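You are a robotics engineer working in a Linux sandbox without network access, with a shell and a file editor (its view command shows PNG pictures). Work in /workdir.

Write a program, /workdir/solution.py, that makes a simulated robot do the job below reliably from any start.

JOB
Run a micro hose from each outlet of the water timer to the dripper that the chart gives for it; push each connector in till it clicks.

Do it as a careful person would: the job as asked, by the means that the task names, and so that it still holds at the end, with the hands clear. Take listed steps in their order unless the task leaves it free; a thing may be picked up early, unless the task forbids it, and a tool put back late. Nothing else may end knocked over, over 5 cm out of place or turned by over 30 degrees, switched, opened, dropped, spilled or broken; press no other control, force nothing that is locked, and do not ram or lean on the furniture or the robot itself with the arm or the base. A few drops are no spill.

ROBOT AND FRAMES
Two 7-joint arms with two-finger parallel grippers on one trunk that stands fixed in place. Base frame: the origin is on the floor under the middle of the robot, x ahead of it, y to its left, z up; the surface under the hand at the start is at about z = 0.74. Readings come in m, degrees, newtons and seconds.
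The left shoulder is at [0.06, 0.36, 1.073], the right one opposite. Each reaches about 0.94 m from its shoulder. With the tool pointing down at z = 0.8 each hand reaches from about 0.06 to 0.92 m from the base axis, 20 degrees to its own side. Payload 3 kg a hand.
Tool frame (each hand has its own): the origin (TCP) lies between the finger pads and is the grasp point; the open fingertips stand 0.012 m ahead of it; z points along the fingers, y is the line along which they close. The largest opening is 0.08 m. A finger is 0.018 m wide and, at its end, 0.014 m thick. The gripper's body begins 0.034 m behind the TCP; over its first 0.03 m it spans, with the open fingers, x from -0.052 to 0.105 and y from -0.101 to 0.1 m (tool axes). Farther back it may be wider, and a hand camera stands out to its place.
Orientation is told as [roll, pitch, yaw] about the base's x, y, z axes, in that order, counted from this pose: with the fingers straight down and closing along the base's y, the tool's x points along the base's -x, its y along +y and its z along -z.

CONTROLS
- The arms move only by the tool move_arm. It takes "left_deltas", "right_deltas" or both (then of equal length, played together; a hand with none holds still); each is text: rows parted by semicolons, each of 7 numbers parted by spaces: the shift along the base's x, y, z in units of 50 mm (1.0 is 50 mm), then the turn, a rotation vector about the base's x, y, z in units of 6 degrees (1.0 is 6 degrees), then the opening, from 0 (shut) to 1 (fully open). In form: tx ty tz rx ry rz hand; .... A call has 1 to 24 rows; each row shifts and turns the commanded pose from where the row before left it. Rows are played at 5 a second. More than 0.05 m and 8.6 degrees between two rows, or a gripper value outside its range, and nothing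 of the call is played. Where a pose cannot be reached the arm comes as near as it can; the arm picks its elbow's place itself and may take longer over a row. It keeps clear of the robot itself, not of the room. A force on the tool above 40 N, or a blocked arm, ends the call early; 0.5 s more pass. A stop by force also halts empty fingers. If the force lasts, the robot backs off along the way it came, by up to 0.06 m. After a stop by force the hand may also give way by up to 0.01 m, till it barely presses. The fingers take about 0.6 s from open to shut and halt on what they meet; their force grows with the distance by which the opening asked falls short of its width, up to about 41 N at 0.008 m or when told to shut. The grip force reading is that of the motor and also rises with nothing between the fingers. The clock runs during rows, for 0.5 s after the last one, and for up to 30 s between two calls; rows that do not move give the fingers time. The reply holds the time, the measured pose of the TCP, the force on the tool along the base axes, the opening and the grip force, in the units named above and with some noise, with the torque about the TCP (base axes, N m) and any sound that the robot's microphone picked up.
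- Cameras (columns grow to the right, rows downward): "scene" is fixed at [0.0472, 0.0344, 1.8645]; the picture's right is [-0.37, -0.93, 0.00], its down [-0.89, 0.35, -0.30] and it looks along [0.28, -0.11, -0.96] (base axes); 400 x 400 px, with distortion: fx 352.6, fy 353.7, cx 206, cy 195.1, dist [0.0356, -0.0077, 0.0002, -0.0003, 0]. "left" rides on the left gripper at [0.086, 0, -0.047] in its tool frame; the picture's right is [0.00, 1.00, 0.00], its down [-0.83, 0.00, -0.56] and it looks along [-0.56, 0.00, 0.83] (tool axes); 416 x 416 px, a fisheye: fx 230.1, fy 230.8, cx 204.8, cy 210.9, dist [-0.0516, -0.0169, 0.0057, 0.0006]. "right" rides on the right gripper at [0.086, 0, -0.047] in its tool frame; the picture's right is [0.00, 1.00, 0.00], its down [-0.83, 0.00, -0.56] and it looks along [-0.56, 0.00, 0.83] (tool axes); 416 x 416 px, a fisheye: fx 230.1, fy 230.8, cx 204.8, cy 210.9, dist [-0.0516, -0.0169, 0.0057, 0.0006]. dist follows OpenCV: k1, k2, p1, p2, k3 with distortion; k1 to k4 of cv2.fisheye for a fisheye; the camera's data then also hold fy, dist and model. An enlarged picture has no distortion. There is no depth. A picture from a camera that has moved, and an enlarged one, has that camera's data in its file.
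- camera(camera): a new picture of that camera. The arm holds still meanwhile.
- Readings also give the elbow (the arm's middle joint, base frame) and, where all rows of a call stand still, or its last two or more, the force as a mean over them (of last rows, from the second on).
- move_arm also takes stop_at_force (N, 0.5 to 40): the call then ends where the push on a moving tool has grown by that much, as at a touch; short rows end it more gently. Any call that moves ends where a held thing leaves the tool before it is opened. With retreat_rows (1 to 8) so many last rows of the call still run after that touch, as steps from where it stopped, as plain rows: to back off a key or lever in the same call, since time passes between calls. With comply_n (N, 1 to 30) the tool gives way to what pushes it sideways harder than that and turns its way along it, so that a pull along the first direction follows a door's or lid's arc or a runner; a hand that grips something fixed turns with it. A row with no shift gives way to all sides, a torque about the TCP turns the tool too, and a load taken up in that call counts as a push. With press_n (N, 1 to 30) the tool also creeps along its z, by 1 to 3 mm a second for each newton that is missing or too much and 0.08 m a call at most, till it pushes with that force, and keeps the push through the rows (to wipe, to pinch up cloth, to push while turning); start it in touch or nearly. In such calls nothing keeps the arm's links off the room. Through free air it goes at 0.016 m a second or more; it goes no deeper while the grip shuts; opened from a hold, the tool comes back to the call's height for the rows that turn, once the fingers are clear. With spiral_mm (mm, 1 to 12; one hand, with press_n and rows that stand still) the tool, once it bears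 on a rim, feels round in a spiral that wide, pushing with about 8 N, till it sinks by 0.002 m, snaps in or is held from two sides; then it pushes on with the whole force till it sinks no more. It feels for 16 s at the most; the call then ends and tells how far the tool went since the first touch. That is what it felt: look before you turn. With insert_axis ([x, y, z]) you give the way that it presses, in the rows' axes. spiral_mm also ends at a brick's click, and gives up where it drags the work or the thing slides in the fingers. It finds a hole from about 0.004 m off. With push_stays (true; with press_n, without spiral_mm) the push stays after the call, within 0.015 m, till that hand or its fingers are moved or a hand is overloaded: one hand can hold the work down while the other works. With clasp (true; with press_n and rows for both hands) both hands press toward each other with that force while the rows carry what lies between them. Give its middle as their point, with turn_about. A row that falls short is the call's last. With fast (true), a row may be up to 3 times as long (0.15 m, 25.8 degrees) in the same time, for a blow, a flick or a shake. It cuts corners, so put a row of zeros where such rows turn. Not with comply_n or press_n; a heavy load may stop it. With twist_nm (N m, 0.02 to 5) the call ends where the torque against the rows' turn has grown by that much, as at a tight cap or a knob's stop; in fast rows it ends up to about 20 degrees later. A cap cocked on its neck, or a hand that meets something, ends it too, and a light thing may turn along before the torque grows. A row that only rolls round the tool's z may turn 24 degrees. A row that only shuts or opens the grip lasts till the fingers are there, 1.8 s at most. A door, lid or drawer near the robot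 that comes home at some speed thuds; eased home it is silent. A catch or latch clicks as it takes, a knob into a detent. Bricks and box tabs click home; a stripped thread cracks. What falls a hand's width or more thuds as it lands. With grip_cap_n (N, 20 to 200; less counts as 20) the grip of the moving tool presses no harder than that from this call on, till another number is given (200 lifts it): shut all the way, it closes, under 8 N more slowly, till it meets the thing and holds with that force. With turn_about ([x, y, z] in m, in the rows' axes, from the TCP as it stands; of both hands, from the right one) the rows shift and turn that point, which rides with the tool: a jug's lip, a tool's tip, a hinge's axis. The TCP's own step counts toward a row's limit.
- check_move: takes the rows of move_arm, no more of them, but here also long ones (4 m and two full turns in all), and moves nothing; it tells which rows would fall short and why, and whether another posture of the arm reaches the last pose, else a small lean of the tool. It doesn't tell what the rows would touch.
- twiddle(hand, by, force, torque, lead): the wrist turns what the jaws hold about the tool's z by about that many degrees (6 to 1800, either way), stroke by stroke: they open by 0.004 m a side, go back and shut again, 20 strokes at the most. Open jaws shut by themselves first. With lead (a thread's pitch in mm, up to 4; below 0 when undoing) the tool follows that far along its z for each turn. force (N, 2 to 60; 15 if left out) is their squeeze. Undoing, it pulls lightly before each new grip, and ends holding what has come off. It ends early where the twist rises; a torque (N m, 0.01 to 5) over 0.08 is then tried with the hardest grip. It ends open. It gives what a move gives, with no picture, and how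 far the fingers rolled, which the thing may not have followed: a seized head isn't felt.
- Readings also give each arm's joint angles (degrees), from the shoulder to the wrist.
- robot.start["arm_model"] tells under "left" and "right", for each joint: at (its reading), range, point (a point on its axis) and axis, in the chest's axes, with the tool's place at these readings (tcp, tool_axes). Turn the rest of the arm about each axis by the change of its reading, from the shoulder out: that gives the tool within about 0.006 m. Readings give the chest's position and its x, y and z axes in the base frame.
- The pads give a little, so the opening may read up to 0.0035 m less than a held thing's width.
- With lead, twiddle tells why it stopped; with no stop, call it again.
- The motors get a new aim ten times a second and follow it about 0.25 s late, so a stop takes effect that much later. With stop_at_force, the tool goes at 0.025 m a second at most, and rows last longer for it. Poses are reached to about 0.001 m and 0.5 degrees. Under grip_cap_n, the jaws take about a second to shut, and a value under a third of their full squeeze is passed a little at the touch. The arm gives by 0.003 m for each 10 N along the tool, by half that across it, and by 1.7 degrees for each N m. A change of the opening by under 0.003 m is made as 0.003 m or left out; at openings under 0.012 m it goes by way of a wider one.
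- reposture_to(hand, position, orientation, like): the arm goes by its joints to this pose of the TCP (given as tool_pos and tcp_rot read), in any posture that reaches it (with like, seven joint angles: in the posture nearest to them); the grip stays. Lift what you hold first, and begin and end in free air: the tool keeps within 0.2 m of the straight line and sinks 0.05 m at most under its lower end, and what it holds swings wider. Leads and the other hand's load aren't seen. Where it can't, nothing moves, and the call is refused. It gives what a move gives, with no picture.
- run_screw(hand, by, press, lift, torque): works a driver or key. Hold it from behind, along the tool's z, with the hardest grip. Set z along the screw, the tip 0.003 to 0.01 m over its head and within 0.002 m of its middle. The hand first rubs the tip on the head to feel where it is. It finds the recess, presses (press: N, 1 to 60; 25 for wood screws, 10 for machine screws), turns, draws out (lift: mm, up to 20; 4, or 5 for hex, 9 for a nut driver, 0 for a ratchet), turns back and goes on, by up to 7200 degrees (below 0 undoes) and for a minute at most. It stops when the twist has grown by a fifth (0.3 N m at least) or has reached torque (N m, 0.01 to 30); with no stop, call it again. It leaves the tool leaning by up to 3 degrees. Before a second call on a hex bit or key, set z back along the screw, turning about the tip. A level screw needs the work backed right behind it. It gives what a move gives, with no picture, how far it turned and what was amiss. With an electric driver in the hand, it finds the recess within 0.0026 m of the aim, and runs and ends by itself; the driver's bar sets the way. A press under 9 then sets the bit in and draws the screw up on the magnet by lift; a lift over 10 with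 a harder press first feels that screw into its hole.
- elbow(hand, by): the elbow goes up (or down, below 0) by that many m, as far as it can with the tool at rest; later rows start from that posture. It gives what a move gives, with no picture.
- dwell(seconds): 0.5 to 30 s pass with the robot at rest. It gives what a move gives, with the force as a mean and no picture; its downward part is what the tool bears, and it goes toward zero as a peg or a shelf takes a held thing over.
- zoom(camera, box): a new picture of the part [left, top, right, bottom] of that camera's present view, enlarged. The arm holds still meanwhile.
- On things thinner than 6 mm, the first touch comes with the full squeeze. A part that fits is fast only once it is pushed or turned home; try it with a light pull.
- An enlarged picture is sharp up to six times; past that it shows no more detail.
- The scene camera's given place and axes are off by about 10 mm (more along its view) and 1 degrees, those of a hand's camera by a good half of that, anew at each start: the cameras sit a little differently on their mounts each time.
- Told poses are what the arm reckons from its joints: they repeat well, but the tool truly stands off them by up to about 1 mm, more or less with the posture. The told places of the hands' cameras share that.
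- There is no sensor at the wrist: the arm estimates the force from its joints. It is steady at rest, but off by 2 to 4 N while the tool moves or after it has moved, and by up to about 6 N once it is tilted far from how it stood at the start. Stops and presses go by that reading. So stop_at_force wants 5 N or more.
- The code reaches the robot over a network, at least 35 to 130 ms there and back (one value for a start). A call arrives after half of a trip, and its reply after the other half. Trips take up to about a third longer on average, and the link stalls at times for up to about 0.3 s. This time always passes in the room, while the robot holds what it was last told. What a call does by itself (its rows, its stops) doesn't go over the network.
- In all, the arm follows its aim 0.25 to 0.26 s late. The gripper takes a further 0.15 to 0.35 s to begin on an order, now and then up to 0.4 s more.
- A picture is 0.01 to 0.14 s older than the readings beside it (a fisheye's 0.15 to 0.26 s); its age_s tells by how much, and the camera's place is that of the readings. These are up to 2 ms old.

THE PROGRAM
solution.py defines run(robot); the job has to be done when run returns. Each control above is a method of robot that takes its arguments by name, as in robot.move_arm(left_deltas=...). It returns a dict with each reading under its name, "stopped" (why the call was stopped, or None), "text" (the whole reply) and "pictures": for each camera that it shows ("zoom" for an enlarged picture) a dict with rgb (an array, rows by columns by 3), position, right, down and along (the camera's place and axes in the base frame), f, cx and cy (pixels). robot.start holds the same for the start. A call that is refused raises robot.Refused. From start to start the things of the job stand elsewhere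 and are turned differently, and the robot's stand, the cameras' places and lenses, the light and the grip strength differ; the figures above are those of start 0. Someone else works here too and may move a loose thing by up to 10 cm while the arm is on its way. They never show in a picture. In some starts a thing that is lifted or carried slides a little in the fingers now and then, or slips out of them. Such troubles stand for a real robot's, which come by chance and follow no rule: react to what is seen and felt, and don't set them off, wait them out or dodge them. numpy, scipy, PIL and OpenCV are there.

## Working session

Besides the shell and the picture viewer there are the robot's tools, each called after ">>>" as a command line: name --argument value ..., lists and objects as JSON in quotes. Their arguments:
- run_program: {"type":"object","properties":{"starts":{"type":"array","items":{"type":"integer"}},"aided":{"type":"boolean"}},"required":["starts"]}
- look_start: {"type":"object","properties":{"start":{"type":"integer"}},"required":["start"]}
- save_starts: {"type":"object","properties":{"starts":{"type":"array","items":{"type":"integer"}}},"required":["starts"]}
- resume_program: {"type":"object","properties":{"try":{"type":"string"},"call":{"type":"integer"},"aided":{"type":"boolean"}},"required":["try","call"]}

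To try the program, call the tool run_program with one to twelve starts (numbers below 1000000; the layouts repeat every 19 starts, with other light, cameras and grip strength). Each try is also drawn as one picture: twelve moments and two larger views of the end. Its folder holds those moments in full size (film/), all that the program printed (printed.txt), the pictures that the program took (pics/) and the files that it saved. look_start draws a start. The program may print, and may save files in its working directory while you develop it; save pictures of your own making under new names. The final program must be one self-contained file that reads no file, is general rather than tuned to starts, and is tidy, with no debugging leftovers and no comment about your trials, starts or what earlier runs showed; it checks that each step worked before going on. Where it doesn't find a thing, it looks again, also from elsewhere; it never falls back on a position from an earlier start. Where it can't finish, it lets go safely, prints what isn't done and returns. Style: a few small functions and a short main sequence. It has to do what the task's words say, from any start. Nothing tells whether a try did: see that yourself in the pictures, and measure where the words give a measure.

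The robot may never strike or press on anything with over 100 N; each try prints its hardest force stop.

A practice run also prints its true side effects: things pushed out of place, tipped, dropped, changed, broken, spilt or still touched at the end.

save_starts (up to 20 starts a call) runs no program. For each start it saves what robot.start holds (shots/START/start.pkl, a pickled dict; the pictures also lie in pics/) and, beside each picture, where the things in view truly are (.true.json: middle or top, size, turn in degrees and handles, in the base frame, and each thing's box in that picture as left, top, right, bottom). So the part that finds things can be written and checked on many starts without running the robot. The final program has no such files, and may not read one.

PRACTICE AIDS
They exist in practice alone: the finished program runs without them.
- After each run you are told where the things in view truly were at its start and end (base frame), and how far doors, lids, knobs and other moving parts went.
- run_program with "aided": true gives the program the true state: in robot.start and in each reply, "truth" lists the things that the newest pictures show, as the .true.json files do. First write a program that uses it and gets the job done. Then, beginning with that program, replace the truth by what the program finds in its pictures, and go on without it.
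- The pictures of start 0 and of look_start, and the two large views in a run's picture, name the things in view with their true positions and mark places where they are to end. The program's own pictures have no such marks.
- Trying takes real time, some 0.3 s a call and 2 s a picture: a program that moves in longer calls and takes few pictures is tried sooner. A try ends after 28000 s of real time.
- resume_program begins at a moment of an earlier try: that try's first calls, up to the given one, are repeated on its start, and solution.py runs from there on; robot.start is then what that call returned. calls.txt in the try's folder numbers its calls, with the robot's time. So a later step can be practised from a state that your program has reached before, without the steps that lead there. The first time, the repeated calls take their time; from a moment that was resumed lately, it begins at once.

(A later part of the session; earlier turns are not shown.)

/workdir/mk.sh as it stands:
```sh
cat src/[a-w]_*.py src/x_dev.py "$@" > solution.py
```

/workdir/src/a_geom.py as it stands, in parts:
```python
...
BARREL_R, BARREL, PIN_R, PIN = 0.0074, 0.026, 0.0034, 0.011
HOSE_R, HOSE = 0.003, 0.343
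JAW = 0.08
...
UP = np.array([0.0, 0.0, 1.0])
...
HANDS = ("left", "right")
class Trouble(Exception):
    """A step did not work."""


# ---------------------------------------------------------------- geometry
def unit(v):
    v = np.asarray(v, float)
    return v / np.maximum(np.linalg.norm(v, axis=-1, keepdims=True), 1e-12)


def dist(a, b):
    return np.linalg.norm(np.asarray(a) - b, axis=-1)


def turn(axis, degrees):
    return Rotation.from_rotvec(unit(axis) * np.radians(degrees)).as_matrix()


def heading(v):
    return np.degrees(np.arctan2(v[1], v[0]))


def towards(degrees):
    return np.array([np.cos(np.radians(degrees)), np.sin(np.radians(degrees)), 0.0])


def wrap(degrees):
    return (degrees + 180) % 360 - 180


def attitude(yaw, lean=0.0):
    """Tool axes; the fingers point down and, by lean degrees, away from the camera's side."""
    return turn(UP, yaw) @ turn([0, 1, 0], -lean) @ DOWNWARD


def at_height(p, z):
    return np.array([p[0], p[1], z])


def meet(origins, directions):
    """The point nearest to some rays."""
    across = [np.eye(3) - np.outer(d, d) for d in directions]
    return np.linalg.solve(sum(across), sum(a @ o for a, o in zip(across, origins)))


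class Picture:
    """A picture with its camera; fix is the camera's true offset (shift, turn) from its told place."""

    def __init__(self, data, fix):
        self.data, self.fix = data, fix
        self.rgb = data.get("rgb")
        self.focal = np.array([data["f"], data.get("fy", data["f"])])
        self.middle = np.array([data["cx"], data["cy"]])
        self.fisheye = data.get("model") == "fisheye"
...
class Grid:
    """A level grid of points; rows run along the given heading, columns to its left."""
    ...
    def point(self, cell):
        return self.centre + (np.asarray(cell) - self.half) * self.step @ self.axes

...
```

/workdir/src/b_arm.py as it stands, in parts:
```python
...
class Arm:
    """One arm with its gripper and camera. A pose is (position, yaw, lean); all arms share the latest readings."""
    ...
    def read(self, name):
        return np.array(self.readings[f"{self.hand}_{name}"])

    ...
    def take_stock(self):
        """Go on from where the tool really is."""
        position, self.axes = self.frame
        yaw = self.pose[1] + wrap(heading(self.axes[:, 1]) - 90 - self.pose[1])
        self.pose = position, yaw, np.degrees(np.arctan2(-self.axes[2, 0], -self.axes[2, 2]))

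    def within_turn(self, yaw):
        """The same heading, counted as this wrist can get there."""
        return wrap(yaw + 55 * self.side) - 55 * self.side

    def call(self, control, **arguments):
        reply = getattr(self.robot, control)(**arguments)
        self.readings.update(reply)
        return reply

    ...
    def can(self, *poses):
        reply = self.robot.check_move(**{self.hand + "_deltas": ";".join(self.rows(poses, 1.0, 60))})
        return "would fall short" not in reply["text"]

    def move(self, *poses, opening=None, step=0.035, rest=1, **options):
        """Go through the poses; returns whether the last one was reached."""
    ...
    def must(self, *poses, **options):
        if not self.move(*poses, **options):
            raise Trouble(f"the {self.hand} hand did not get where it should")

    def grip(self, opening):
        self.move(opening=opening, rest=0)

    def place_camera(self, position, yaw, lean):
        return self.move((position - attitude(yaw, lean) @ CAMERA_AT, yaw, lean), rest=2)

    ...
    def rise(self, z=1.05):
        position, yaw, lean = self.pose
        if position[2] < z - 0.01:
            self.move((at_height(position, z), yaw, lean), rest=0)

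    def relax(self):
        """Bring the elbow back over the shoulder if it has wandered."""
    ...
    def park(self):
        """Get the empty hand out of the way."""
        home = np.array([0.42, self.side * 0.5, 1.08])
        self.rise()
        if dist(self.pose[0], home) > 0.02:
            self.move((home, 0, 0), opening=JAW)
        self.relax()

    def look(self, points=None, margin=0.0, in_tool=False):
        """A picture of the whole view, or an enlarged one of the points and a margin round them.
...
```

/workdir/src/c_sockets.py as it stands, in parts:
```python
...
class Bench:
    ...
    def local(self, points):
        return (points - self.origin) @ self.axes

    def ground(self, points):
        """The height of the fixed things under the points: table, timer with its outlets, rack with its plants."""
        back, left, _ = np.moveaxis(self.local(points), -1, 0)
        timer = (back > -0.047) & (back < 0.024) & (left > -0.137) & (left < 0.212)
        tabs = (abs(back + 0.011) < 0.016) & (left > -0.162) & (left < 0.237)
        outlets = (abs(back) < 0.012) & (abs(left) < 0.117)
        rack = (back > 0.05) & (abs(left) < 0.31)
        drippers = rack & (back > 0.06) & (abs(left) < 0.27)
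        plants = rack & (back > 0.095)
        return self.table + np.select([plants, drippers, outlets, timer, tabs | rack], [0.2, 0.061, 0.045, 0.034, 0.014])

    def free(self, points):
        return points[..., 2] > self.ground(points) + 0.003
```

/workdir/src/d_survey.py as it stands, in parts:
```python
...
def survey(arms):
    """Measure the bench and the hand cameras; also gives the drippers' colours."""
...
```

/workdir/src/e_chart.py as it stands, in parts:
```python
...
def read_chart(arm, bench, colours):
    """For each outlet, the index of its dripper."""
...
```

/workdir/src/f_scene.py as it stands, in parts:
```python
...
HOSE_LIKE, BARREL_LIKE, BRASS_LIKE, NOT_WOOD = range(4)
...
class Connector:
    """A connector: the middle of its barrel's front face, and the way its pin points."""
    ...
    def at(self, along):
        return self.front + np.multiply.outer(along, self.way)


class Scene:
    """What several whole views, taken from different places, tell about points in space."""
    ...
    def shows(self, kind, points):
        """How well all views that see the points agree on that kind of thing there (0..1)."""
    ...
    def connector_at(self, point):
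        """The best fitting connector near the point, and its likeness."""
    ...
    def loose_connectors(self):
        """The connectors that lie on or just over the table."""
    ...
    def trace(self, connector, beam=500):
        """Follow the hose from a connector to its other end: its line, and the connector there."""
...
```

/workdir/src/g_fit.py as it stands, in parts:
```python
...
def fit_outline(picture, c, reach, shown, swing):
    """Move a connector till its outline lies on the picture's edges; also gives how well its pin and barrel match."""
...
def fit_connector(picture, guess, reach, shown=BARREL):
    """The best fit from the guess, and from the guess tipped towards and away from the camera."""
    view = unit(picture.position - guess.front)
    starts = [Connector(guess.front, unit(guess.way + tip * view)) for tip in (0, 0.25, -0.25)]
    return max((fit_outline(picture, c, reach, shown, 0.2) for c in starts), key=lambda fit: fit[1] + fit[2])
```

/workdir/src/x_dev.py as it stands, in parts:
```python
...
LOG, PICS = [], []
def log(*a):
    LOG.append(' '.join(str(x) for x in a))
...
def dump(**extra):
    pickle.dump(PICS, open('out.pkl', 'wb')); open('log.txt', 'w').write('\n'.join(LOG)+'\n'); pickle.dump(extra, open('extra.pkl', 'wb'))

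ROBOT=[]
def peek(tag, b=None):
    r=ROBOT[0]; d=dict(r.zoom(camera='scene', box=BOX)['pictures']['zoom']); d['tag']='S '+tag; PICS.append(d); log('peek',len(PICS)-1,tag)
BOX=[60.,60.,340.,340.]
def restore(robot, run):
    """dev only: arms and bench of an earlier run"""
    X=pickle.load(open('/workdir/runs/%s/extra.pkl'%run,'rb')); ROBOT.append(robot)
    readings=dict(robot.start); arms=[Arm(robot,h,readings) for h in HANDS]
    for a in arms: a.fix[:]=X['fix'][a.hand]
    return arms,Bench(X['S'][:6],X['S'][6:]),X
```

```bash
cd /workdir && cp -r src src_old1 && python - <<'EOF'
import re
p='src/c_sockets.py'; s=open(p).read()
s=s[:s.index('    def ground(self, points):')]+'''    def ground(self, points):
        """The height of the fixed things under the points: table, timer, rack and plants, with all sockets plugged."""
        back, left, _ = np.moveaxis(self.local(points), -1, 0)
        timer = (back > -0.047) & (back < 0.024) & (left > -0.137) & (left < 0.212)
        tabs = (abs(back + 0.011) < 0.016) & (left > -0.162) & (left < 0.237)
        outlets = (abs(back) < 0.012) & (abs(left) < 0.117)
        rack = (back > 0.05) & (abs(left) < 0.31)
        drippers = rack & (back > 0.06) & (abs(left) < 0.24)
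        plants = rack & (back > 0.095) & (abs(left) < 0.28)
        parts = [back > 0.25, plants, drippers, outlets, timer, tabs | rack]
        return self.table + np.select(parts, [0.45, 0.19, 0.087, 0.071, 0.034, 0.014])

    def free(self, points):
        return points[..., 2] > self.ground(points) + 0.002
'''
open(p,'w').write(s)
EOF
cat > src/h_hands.py <<'EOF'


# ---------------------------------------------------------------- taking and plugging
def box_points(xs, ys, zs):
    return np.array(list(product(*[np.linspace(a, b, int((b - a) / 0.012) + 2) for a, b in (xs, ys, zs)])))


HAND_POINTS = np.vstack([box_points((-0.009, 0.009), (-0.03, 0.03), (-0.034, 0.008)),
                         box_points((-0.021, 0.021), (-0.103, 0.103), (-0.1, -0.034)),
                         box_points((-0.051, -0.029), (-0.016, 0.016), (-0.08, -0.045)),
                         box_points((0.02, 0.106), (-0.018, 0.018), (-0.083, -0.047)),
                         box_points((-0.07, 0.07), (-0.07, 0.07), (-0.26, -0.14))])
GRIP_OPEN = 0.028
GRIPPED = Connector(np.array([0.0074, 0.0, 0.0194]), unit([1, 0, 1]))


def fits(bench, pose):
    """Whether the hand, in that pose, stays off the fixed things."""
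    position, yaw, lean = pose
    return bench.free(position + HAND_POINTS @ attitude(yaw, lean).T).all()


def clutter(scene, pose, radius):
    """How much of the room for the fingertips, beside a thing of that radius, is taken up (0..1)."""
    position, yaw, _ = pose
    aside = radius + np.arange(0.005, 0.022, 0.003)
    spots = np.array(list(product(np.arange(-0.012, 0.0121, 0.003), [*aside, *-aside], [-0.011])))
    return scene.shows(NOT_WOOD, position + spots @ turn(UP, yaw).T).mean()


def grip_pose(arm, bench, connector):
    """The pose that takes a connector by the back of its barrel, slanting from its hose's side."""
    yaw = arm.within_turn(heading(-connector.way))
    lean = max(-47, -45 - np.degrees(np.arcsin(connector.way[2])))
    position = connector.front - attitude(yaw, lean) @ GRIPPED.front
    return at_height(position, max(position[2], bench.table + 0.016)), yaw, lean


def raised(pose, by):
    return pose[0] + by * UP, pose[1], pose[2]


def sink_to(arm, pose):
    """Come down to the pose, feeling for things under the hand."""
    arm.must(raised(pose, 0.016), step=0.015, rest=0)
    arm.move(pose, step=0.008, stop_at_force=10)
    if arm.pose[0][2] > pose[0][2] + 0.003:
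        raise Blocked("something lies under the hand")


def refit(arm, guess, margin):
    """Look closely at a connector that lies about."""
    picture = arm.look(guess.at(-0.007), margin)
    connector, pin, barrel = fit_connector(picture, guess, 0.009)
    log('refit', picture.index, connector, '%.2f %.2f' % (pin, barrel), 'moved', (connector.front - guess.front) * 1000)  # dev
    if pin + barrel < 0.8:
        raise Blocked("the connector is not as it was seen")
    return connector


def take(arm, bench, connector):
    """Grip a connector and lift it a little."""
    position, yaw, _ = grip_pose(arm, bench, connector)
    arm.rise()
    arm.must((at_height(position, 1.05), yaw, -10), (position + 0.11 * UP, yaw, -10), opening=GRIP_OPEN)
    for height, margin in [(0.035, 0.04), (0, 0.032)]:
        connector = refit(arm, connector, margin)
        pose = grip_pose(arm, bench, connector)
        if not fits(bench, pose) or connector.way[2] > 0.15:
            raise Blocked("the connector lies badly")
        if height:
            arm.must(raised(pose, 0.06), raised(pose, height), step=0.015)
    sink_to(arm, pose)
    shift = grip_pose(arm, bench, refit(arm, connector, 0.028))[0] - arm.pose[0]
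    if np.linalg.norm(shift) > 0.002:
        arm.move((arm.pose[0] + shift, *pose[1:]), step=0.008, stop_at_force=10)
    arm.grip(0)
    arm.must((arm.pose[0] + 0.06 * UP, pose[1], min(pose[2], -20)), step=0.015)


def slant(held):
    """The lean of the hand that makes the held connector's pin point down."""
    return np.degrees(np.arctan2(held.way[0], held.way[2]))


def measure_held(arm):
    """The held connector in the tool's frame, seen against the table."""
    picture = arm.look(GRIPPED.at(0.002), 0.019, in_tool=True)
    held, pin, barrel = fit_connector(picture, GRIPPED, 0.006, shown=0.008)
    log('held', picture.index, held.at(PIN) * 1000, '%.1f' % slant(held), '%.2f %.2f' % (pin, barrel), arm.read('grip_width'))  # dev
    if pin < 0.5 or not 0.011 < arm.read("grip_width") < 0.0165 or not 25 < slant(held) < 56:
        raise Trouble("the connector is not held well")
    return held


def slid(arm, held):
    """How far the held connector's pin is from where it was measured."""
    picture = arm.look(held.at(0.002), 0.019, in_tool=True)
    now, pin, _ = fit_outline(picture, held, 0.004, 0.001, 0.01)
    shift = (now.at(PIN) - held.at(PIN)) @ picture.axes
    log('slid', picture.index, shift * 1000, '%.2f' % pin)  # dev
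    return np.linalg.norm(shift * [1, 1, 0.5]) if pin > 0.5 else np.inf


def plug_pose(held, socket, yaw):
    """The pose that sets the held connector's pin upright on the socket."""
    lean = min(slant(held), 48)
    return socket - attitude(yaw, lean) @ (held.at(PIN) * [1, 0, 1]), yaw, lean


def push_in(arm, pose):
    """Feel for the hole under the pin and press the connector home; returns whether it clicked."""
    arm.must(raised(pose, 0.003), step=0.01)
    reply = arm.call("move_arm", **{arm.hand + "_deltas": ";".join(["0 0 0 0 0 0 0"] * 3)},
                     press_n=10, spiral_mm=4, insert_axis=[0, 0, -1])
    arm.take_stock()
    log('sunk', (pose[0] - arm.pose[0]) * 1000, arm.pose[2] - pose[2], reply.get('heard'))  # dev
    if "snap" not in reply["text"] and arm.pose[0][2] < pose[0][2] - 0.002:
        arm.move((at_height(arm.pose[0], pose[0][2] - PIN - 0.008), *arm.pose[1:]), step=0.002, stop_at_force=25)
        reply = arm.readings
        log('pushed', (pose[0] - arm.pose[0]) * 1000, arm.pose[2] - pose[2])  # dev
    arm.look(pose[0] + attitude(*pose[1:]) @ GRIPPED.at(PIN), 0.02)  # dev
    return "snap" in reply["text"]


def let_go(arm):
    """Open the fingers a little and draw them back along themselves."""
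    arm.grip(0.024)
    position, yaw, lean = arm.pose
    back = -attitude(yaw, lean)[:, 2]
    arm.move((position + 0.04 * back, yaw, lean), step=0.012, rest=0)
    arm.move((position + 0.16 * back, yaw, lean), step=0.025, rest=0)
    arm.rise()


def look_over(arm, bench, side):
    """The scene on that side of the bench."""
    pictures = []
    arm.rise()
    arm.opening = JAW
    for back, left, z, lean in [(-0.2, 0.05, 1.1, 0), (-0.2, 0.32, 1.1, 0), (-0.01, 0.32, 1.12, -20), (-0.01, 0.05, 1.12, -20)]:
        arm.place_camera(bench.point(back, side * left, z), bench.yaw, lean)
        pictures.append(arm.look())
        arm.relax()
    log('scene', [p.index for p in pictures])  # dev
    return Scene(pictures, bench)


# ---------------------------------------------------------------- laying a hose out
def clear_place(arm, scene, anchor, radii, wish):
    """A connector as it could lie on bare table, pointing away from the anchor, as near to the wish as may be."""
    bench, options = scene.bench, []
    for radius, angle in product(radii, range(0, 360, 5)):
        place = Connector(at_height(anchor, bench.table + BARREL_R) + radius * towards(angle), towards(angle))
        back, left, _ = bench.local(place.front)
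        if -0.19 < back < 0.2 and -0.15 < arm.side * left < 0.6 and fits(bench, grip_pose(arm, bench, place)):
            patch = Grid(at_height(place.at(-0.025), bench.table + 0.004), (0.055, 0.04), 0.004, angle).points
            options.append((dist(place.front, wish) + 2 * scene.shows(NOT_WOOD, patch).mean(), place))
    for _, place in sorted(options, key=lambda option: option[0])[:20]:
        if arm.can(grip_pose(arm, bench, place)):
            return place
    raise Trouble("no clear place on the table")


def lay_out(arm, scene, connector, line, place):
    """Pinch a hose from above, as near to its connector as there is room, and lay that end at the place."""
    bench, options = scene.bench, []
    line = np.vstack([connector.at([0, -0.01, -0.02]), line[1:]])
    for i, flip in product(range(1, 36), (0, 180)):
        way = unit(line[i - 1] - line[i + 1])
        pose = at_height(line[i], max(line[i][2], bench.table + 0.0135)), arm.within_turn(heading(way) + flip), 0
        swing = wrap(heading(place.way) - heading(way))
        if abs(way[2]) < 0.7 and fits(bench, pose) and arm.within_turn(pose[1] + swing) * arm.side < 80:
            cost = 10 * clutter(scene, pose, BARREL_R if i < 4 else HOSE_R) + 0.03 * i + abs(pose[1] + 55 * arm.side) / 900
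            options.append((cost, i * HOSE / 50, pose, arm.within_turn(pose[1] + swing)))
    if not options:
        raise Trouble("a hose lies out of reach")
    _, behind, pose, yaw = min(options, key=lambda option: option[0])
    log('lay_out', behind, bench.local(pose[0]), pose[1], '->', bench.local(place.front), yaw, _)  # dev
    arm.rise()
    arm.must((at_height(pose[0], 1.05), *pose[1:]), raised(pose, 0.06), opening=GRIP_OPEN)
    sink_to(arm, pose)
    arm.grip(0)
    down = place.at(-behind) + (0.008 + 0.3 * behind) * UP, yaw, 0
    while not fits(bench, down):
        down = raised(down, 0.01)
    height = max(pose[0][2], down[0][2], bench.table + 0.03) + 0.05
    arm.must((at_height(pose[0], height), *pose[1:]), (at_height(down[0], height), yaw, 0), step=0.02)
    sink_to(arm, down)
    arm.grip(GRIP_OPEN)
    arm.rise()
EOF
cat > src/i_job.py <<'EOF'


# ---------------------------------------------------------------- the job
def seat(socket):
    """A connector as it sits in the socket."""
    return Connector(socket, -UP)


def loose_ends(scene, plugged):
    """The ends of the hoses that are not plugged in anywhere, each with its hose's line."""
    tails = [scene.trace(seat(socket))[1] for socket in plugged]
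    ends = [(c, scene.trace(c)[0]) for c in scene.loose_connectors() if all(dist(c.front, t.front) > 0.025 for t in tails)]
    return [(c, line) for c, line in ends if all(dist(line, seat(s).at(-BARREL)).min() > 0.04 for s in plugged)]


def bother(arm, scene, connector):
    """How hard it is to take a connector where it lies; from 1 on it cannot be done."""
    pose = grip_pose(arm, scene.bench, connector)
    return 8 * clutter(scene, pose, BARREL_R) + (not fits(scene.bench, pose) or not arm.can(pose))


def fetch(arm, scene, connector, line, anchor, radii):
    """Take the connector and measure it in the hand. One that lies badly is laid out for the next attempt."""
    try:
        if bother(arm, scene, connector) >= 1:
            raise Blocked("there is no room to take the connector")
        take(arm, scene.bench, connector)
    except Blocked as e:
        log('blocked', e)  # dev
        lay_out(arm, scene, connector, line, clear_place(arm, scene, anchor, radii, connector.front))
        raise
    return measure_held(arm)


def plug(arm, bench, held, socket):
    """Bring the held connector from in front of the socket into it."""
    pose = plug_pose(held, socket, bench.yaw)
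    arm.must(raised(pose, 0.035), step=0.02)
    slid(arm, held)
    peek('hover')  # dev
    clicked = push_in(arm, pose)
    let_go(arm)
    peek('plugged')  # dev
    if not clicked:
        raise Trouble("the connector did not click")


def plug_dripper(arm, bench, dripper, plugged):
    """Plug a loose hose into the dripper, its other end laid on clear table."""
    scene, socket = look_over(arm, bench, arm.side), bench.drippers[dripper]
    ends = loose_ends(scene, plugged)
    for c, l in ends: log('end', bench.local(c.front), c.way, bother(arm, scene, c), bench.local(l[-1]))  # dev
    if not ends:
        raise Trouble("no loose hose is in view")
    connector, line = min(ends, key=lambda end: bother(arm, scene, end[0]) - arm.side * bench.local(end[0].front)[1])
    left = bench.local(socket)[1]
    wish = socket + 0.27 * towards(bench.yaw + arm.side * (170 - 360 * abs(left)))
    tail = clear_place(arm, scene, socket, [0.27], wish)
    log('tail to', bench.local(tail.front))  # dev
    held = fetch(arm, scene, connector, line, line[-1], [0.37, 0.42, 0.47])
    position, yaw, _ = arm.pose
    out = bench.yaw + 75 * arm.side
    arm.must((at_height(position - 0.05 * towards(yaw), 0.95), yaw, -30), step=0.025, rest=0)
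    arm.must((at_height(position - 0.05 * towards(yaw), 1.13), yaw, 0), step=0.025, rest=0)
    over = at_height(tail.front - 0.11 * towards(out), 1.13)
    arm.must((over, out, 0), step=0.025, rest=4)
    watch(arm, bench, 'over')  # dev
    arm.must((at_height(over, 1.02), out, 0), step=0.02, rest=0)
    watch(arm, bench, 'down')  # dev
    arm.must((at_height(socket + 0.05 * tail.way, 0.92), bench.yaw + 20 * arm.side, 25), step=0.02, rest=0)
    watch(arm, bench, 'near')  # dev
    plug(arm, bench, held, socket)


def plug_outlet(arm, bench, dripper, outlet):
    """Plug the free end of the dripper's hose into the outlet."""
    scene, source, socket = look_over(arm, bench, arm.side), bench.drippers[dripper], bench.outlets[outlet]
    line, connector = scene.trace(seat(source))
    connector, likeness = scene.connector_at(connector.at(-0.013))
    log('tail', dripper, bench.local(connector.front), connector.way, likeness, bother(arm, scene, connector))  # dev
    held = fetch(arm, scene, connector, line[::-1], source, [0.27])
    _, left, _ = bench.local(source)
    position, yaw, lean = arm.pose
    arm.must((at_height(position + 0.03 * towards(yaw), 0.92), yaw, -20),
             (bench.point(-0.13, left + 0.05 * arm.side, 0.93), bench.yaw, 0), step=0.025, rest=0)
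    peek('mid')  # dev
    arm.must((at_height(socket - 0.08 * towards(bench.yaw), 0.89), bench.yaw, 25), step=0.025, rest=0)
    plug(arm, bench, held, socket)


def insist(step, arm, *arguments):
    """Repeat a step till it has worked."""
    for _ in range(5):
        try:
            return step(arm, *arguments)
        except Trouble as trouble:
            last = trouble
            print(step.__name__, arguments[1], trouble)  # dev
            log('TROUBLE', trouble); peek('trouble')  # dev
            arm.grip(GRIP_OPEN)
    raise last
EOF
python - <<'EOF'
p='/workdir/src/a_geom.py'; s=open(p).read()
s=s.replace('''    """A step did not work."""
''','''    """A step did not work."""


class Blocked(Trouble):
    """A connector cannot be taken as it lies."""
''')
s=s[:s.index('def meet(')]+s[s.index('class Picture'):]
open(p,'w').write(s)
p='/workdir/src/x_dev.py'; s=open(p).read()
s=s[:s.index('def restore')]+'''ARMS=[]; WATCH=[False]
def watch(arm,bench,tag):
    if not WATCH[0]: return
    o=ARMS[arm.side>0]
    if tag=='over': o.place_camera(bench.point(-0.15,-arm.side*0.3,1.0),arm.side*75,45)
    o.look(); PICS[-1]['tag']+=' '+tag
    if tag=='near': o.park()
'''
s=s.replace("def peek(tag, b=None):\n","PEEK=[True]\ndef peek(tag, b=None):\n    if not PEEK[0]: return\n").replace("BOX=[60.,60.,340.,340.]","BOX=[30.,30.,370.,370.]")
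open(p,'w').write(s)
EOF
cat > e7.py <<'EOF'
def run(robot):
  X={}; ROBOT.append(robot); WATCH[0]=True
  try:
    readings=dict(robot.start); arms=[Arm(robot,h,readings) for h in HANDS]; L,R=arms; ARMS[:]=arms
    b,col=survey(arms); X.update(S=np.vstack([b.outlets,b.drippers]),fix={'left':L.fix,'right':R.fix})
    chart=read_chart(L,b,col); log('chart',chart)
    plugged=[]
    for arm,ks in((L,(0,1,2)),(R,(5,4,3))):
        for k in ks:
            log('=== dripper',k); insist(plug_dripper,arm,b,k,plugged); plugged.append(b.drippers[k])
        arm.park(); WATCH[0]=False
    for k in (2,3,1,4,0,5):
        arm=arms[k>2]; log('=== outlet',k); insist(plug_outlet,arm,b,k,list(chart).index(k)); arm.park()
    peek('end')
  except Trouble as e: print('gave up',e)
  finally: dump(**X)
EOF
sh mk.sh e7.py; python -c "import solution"
```

```text
(no output)
```

>>> run_program --starts '[12]'

```text
start 12: the program ran to its end; ended at 610 s after 389 calls; force stops 1, the hardest at 69 N; side effects: none; picture: runs/019_start12/film.png
truly, at the start (base frame, m): micro hose middle [0.403, 0.171, 0.746]; hose connector middle [0.466, 0.347, 0.747], turned 162.0 degrees; hose connector middle [0.343, -0.005, 0.747], turned -17.0 degrees; micro hose middle [0.324, -0.292, 0.744]; hose connector middle [0.325, -0.105, 0.747], turned 179.0 degrees; hose connector middle [0.323, -0.478, 0.747], turned 179.0 degrees; micro hose middle [0.367, 0.11, 0.744]; hose connector middle [0.384, 0.29, 0.747], turned 160.0 degrees; hose connector middle [0.37, -0.074, 0.747], turned 175.0 degrees; micro hose middle [0.366, -0.348, 0.744]; hose connector middle [0.368, -0.161, 0.747], turned 179.0 degrees; hose connector middle [0.365, -0.534, 0.747], turned 179.0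 degrees; micro hose middle [0.44, 0.101, 0.745]; hose connector middle [0.427, 0.287, 0.748], turned -86.0 degrees; hose connector middle [0.449, -0.084, 0.747], turned -171.0 degrees; micro hose middle [0.412, -0.294, 0.744]
truly, at the end (base frame, m): micro hose middle [0.523, 0.222, 0.807]; hose connector middle [0.59, 0.125, 0.809], turned 3.0 degrees; hose connector middle [0.37, 0.257, 0.748], turned -97.0 degrees; micro hose middle [0.521, 0.096, 0.809]; hose connector middle [0.589, 0.035, 0.808], turned 0.0 degrees; hose connector middle [0.376, 0.058, 0.748], turned -144.0 degrees; micro hose middle [0.549, -0.239, 0.813]; hose connector middle [0.422, -0.234, 0.748], turned 52.0 degrees; hose connector middle [0.59, -0.146, 0.812], turned -180.0 degrees; micro hose middle [0.543, -0.412, 0.822]; hose connector middle [0.404, -0.427, 0.749], turned -83.0 degrees; hose connector middle [0.589, -0.325, 0.809], turned -180.0 degrees; micro hose middle [0.514, 0.028, 0.805]; hose connector middle [0.59, -0.055, 0.808], turned 4.0 degrees; hose connector middle [0.357, 0.036, 0.748], turned -87.0 degrees; micro hose middle [0.545, -0.334, 0.813]
plug_dripper 3 there is no room to take the connector
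plug_dripper 3 the connector did not click
plug_dripper 3 no loose hose is in view
plug_dripper 3 no loose hose is in view
plug_dripper 3 no loose hose is in view
gave up no loose hose is in view
```

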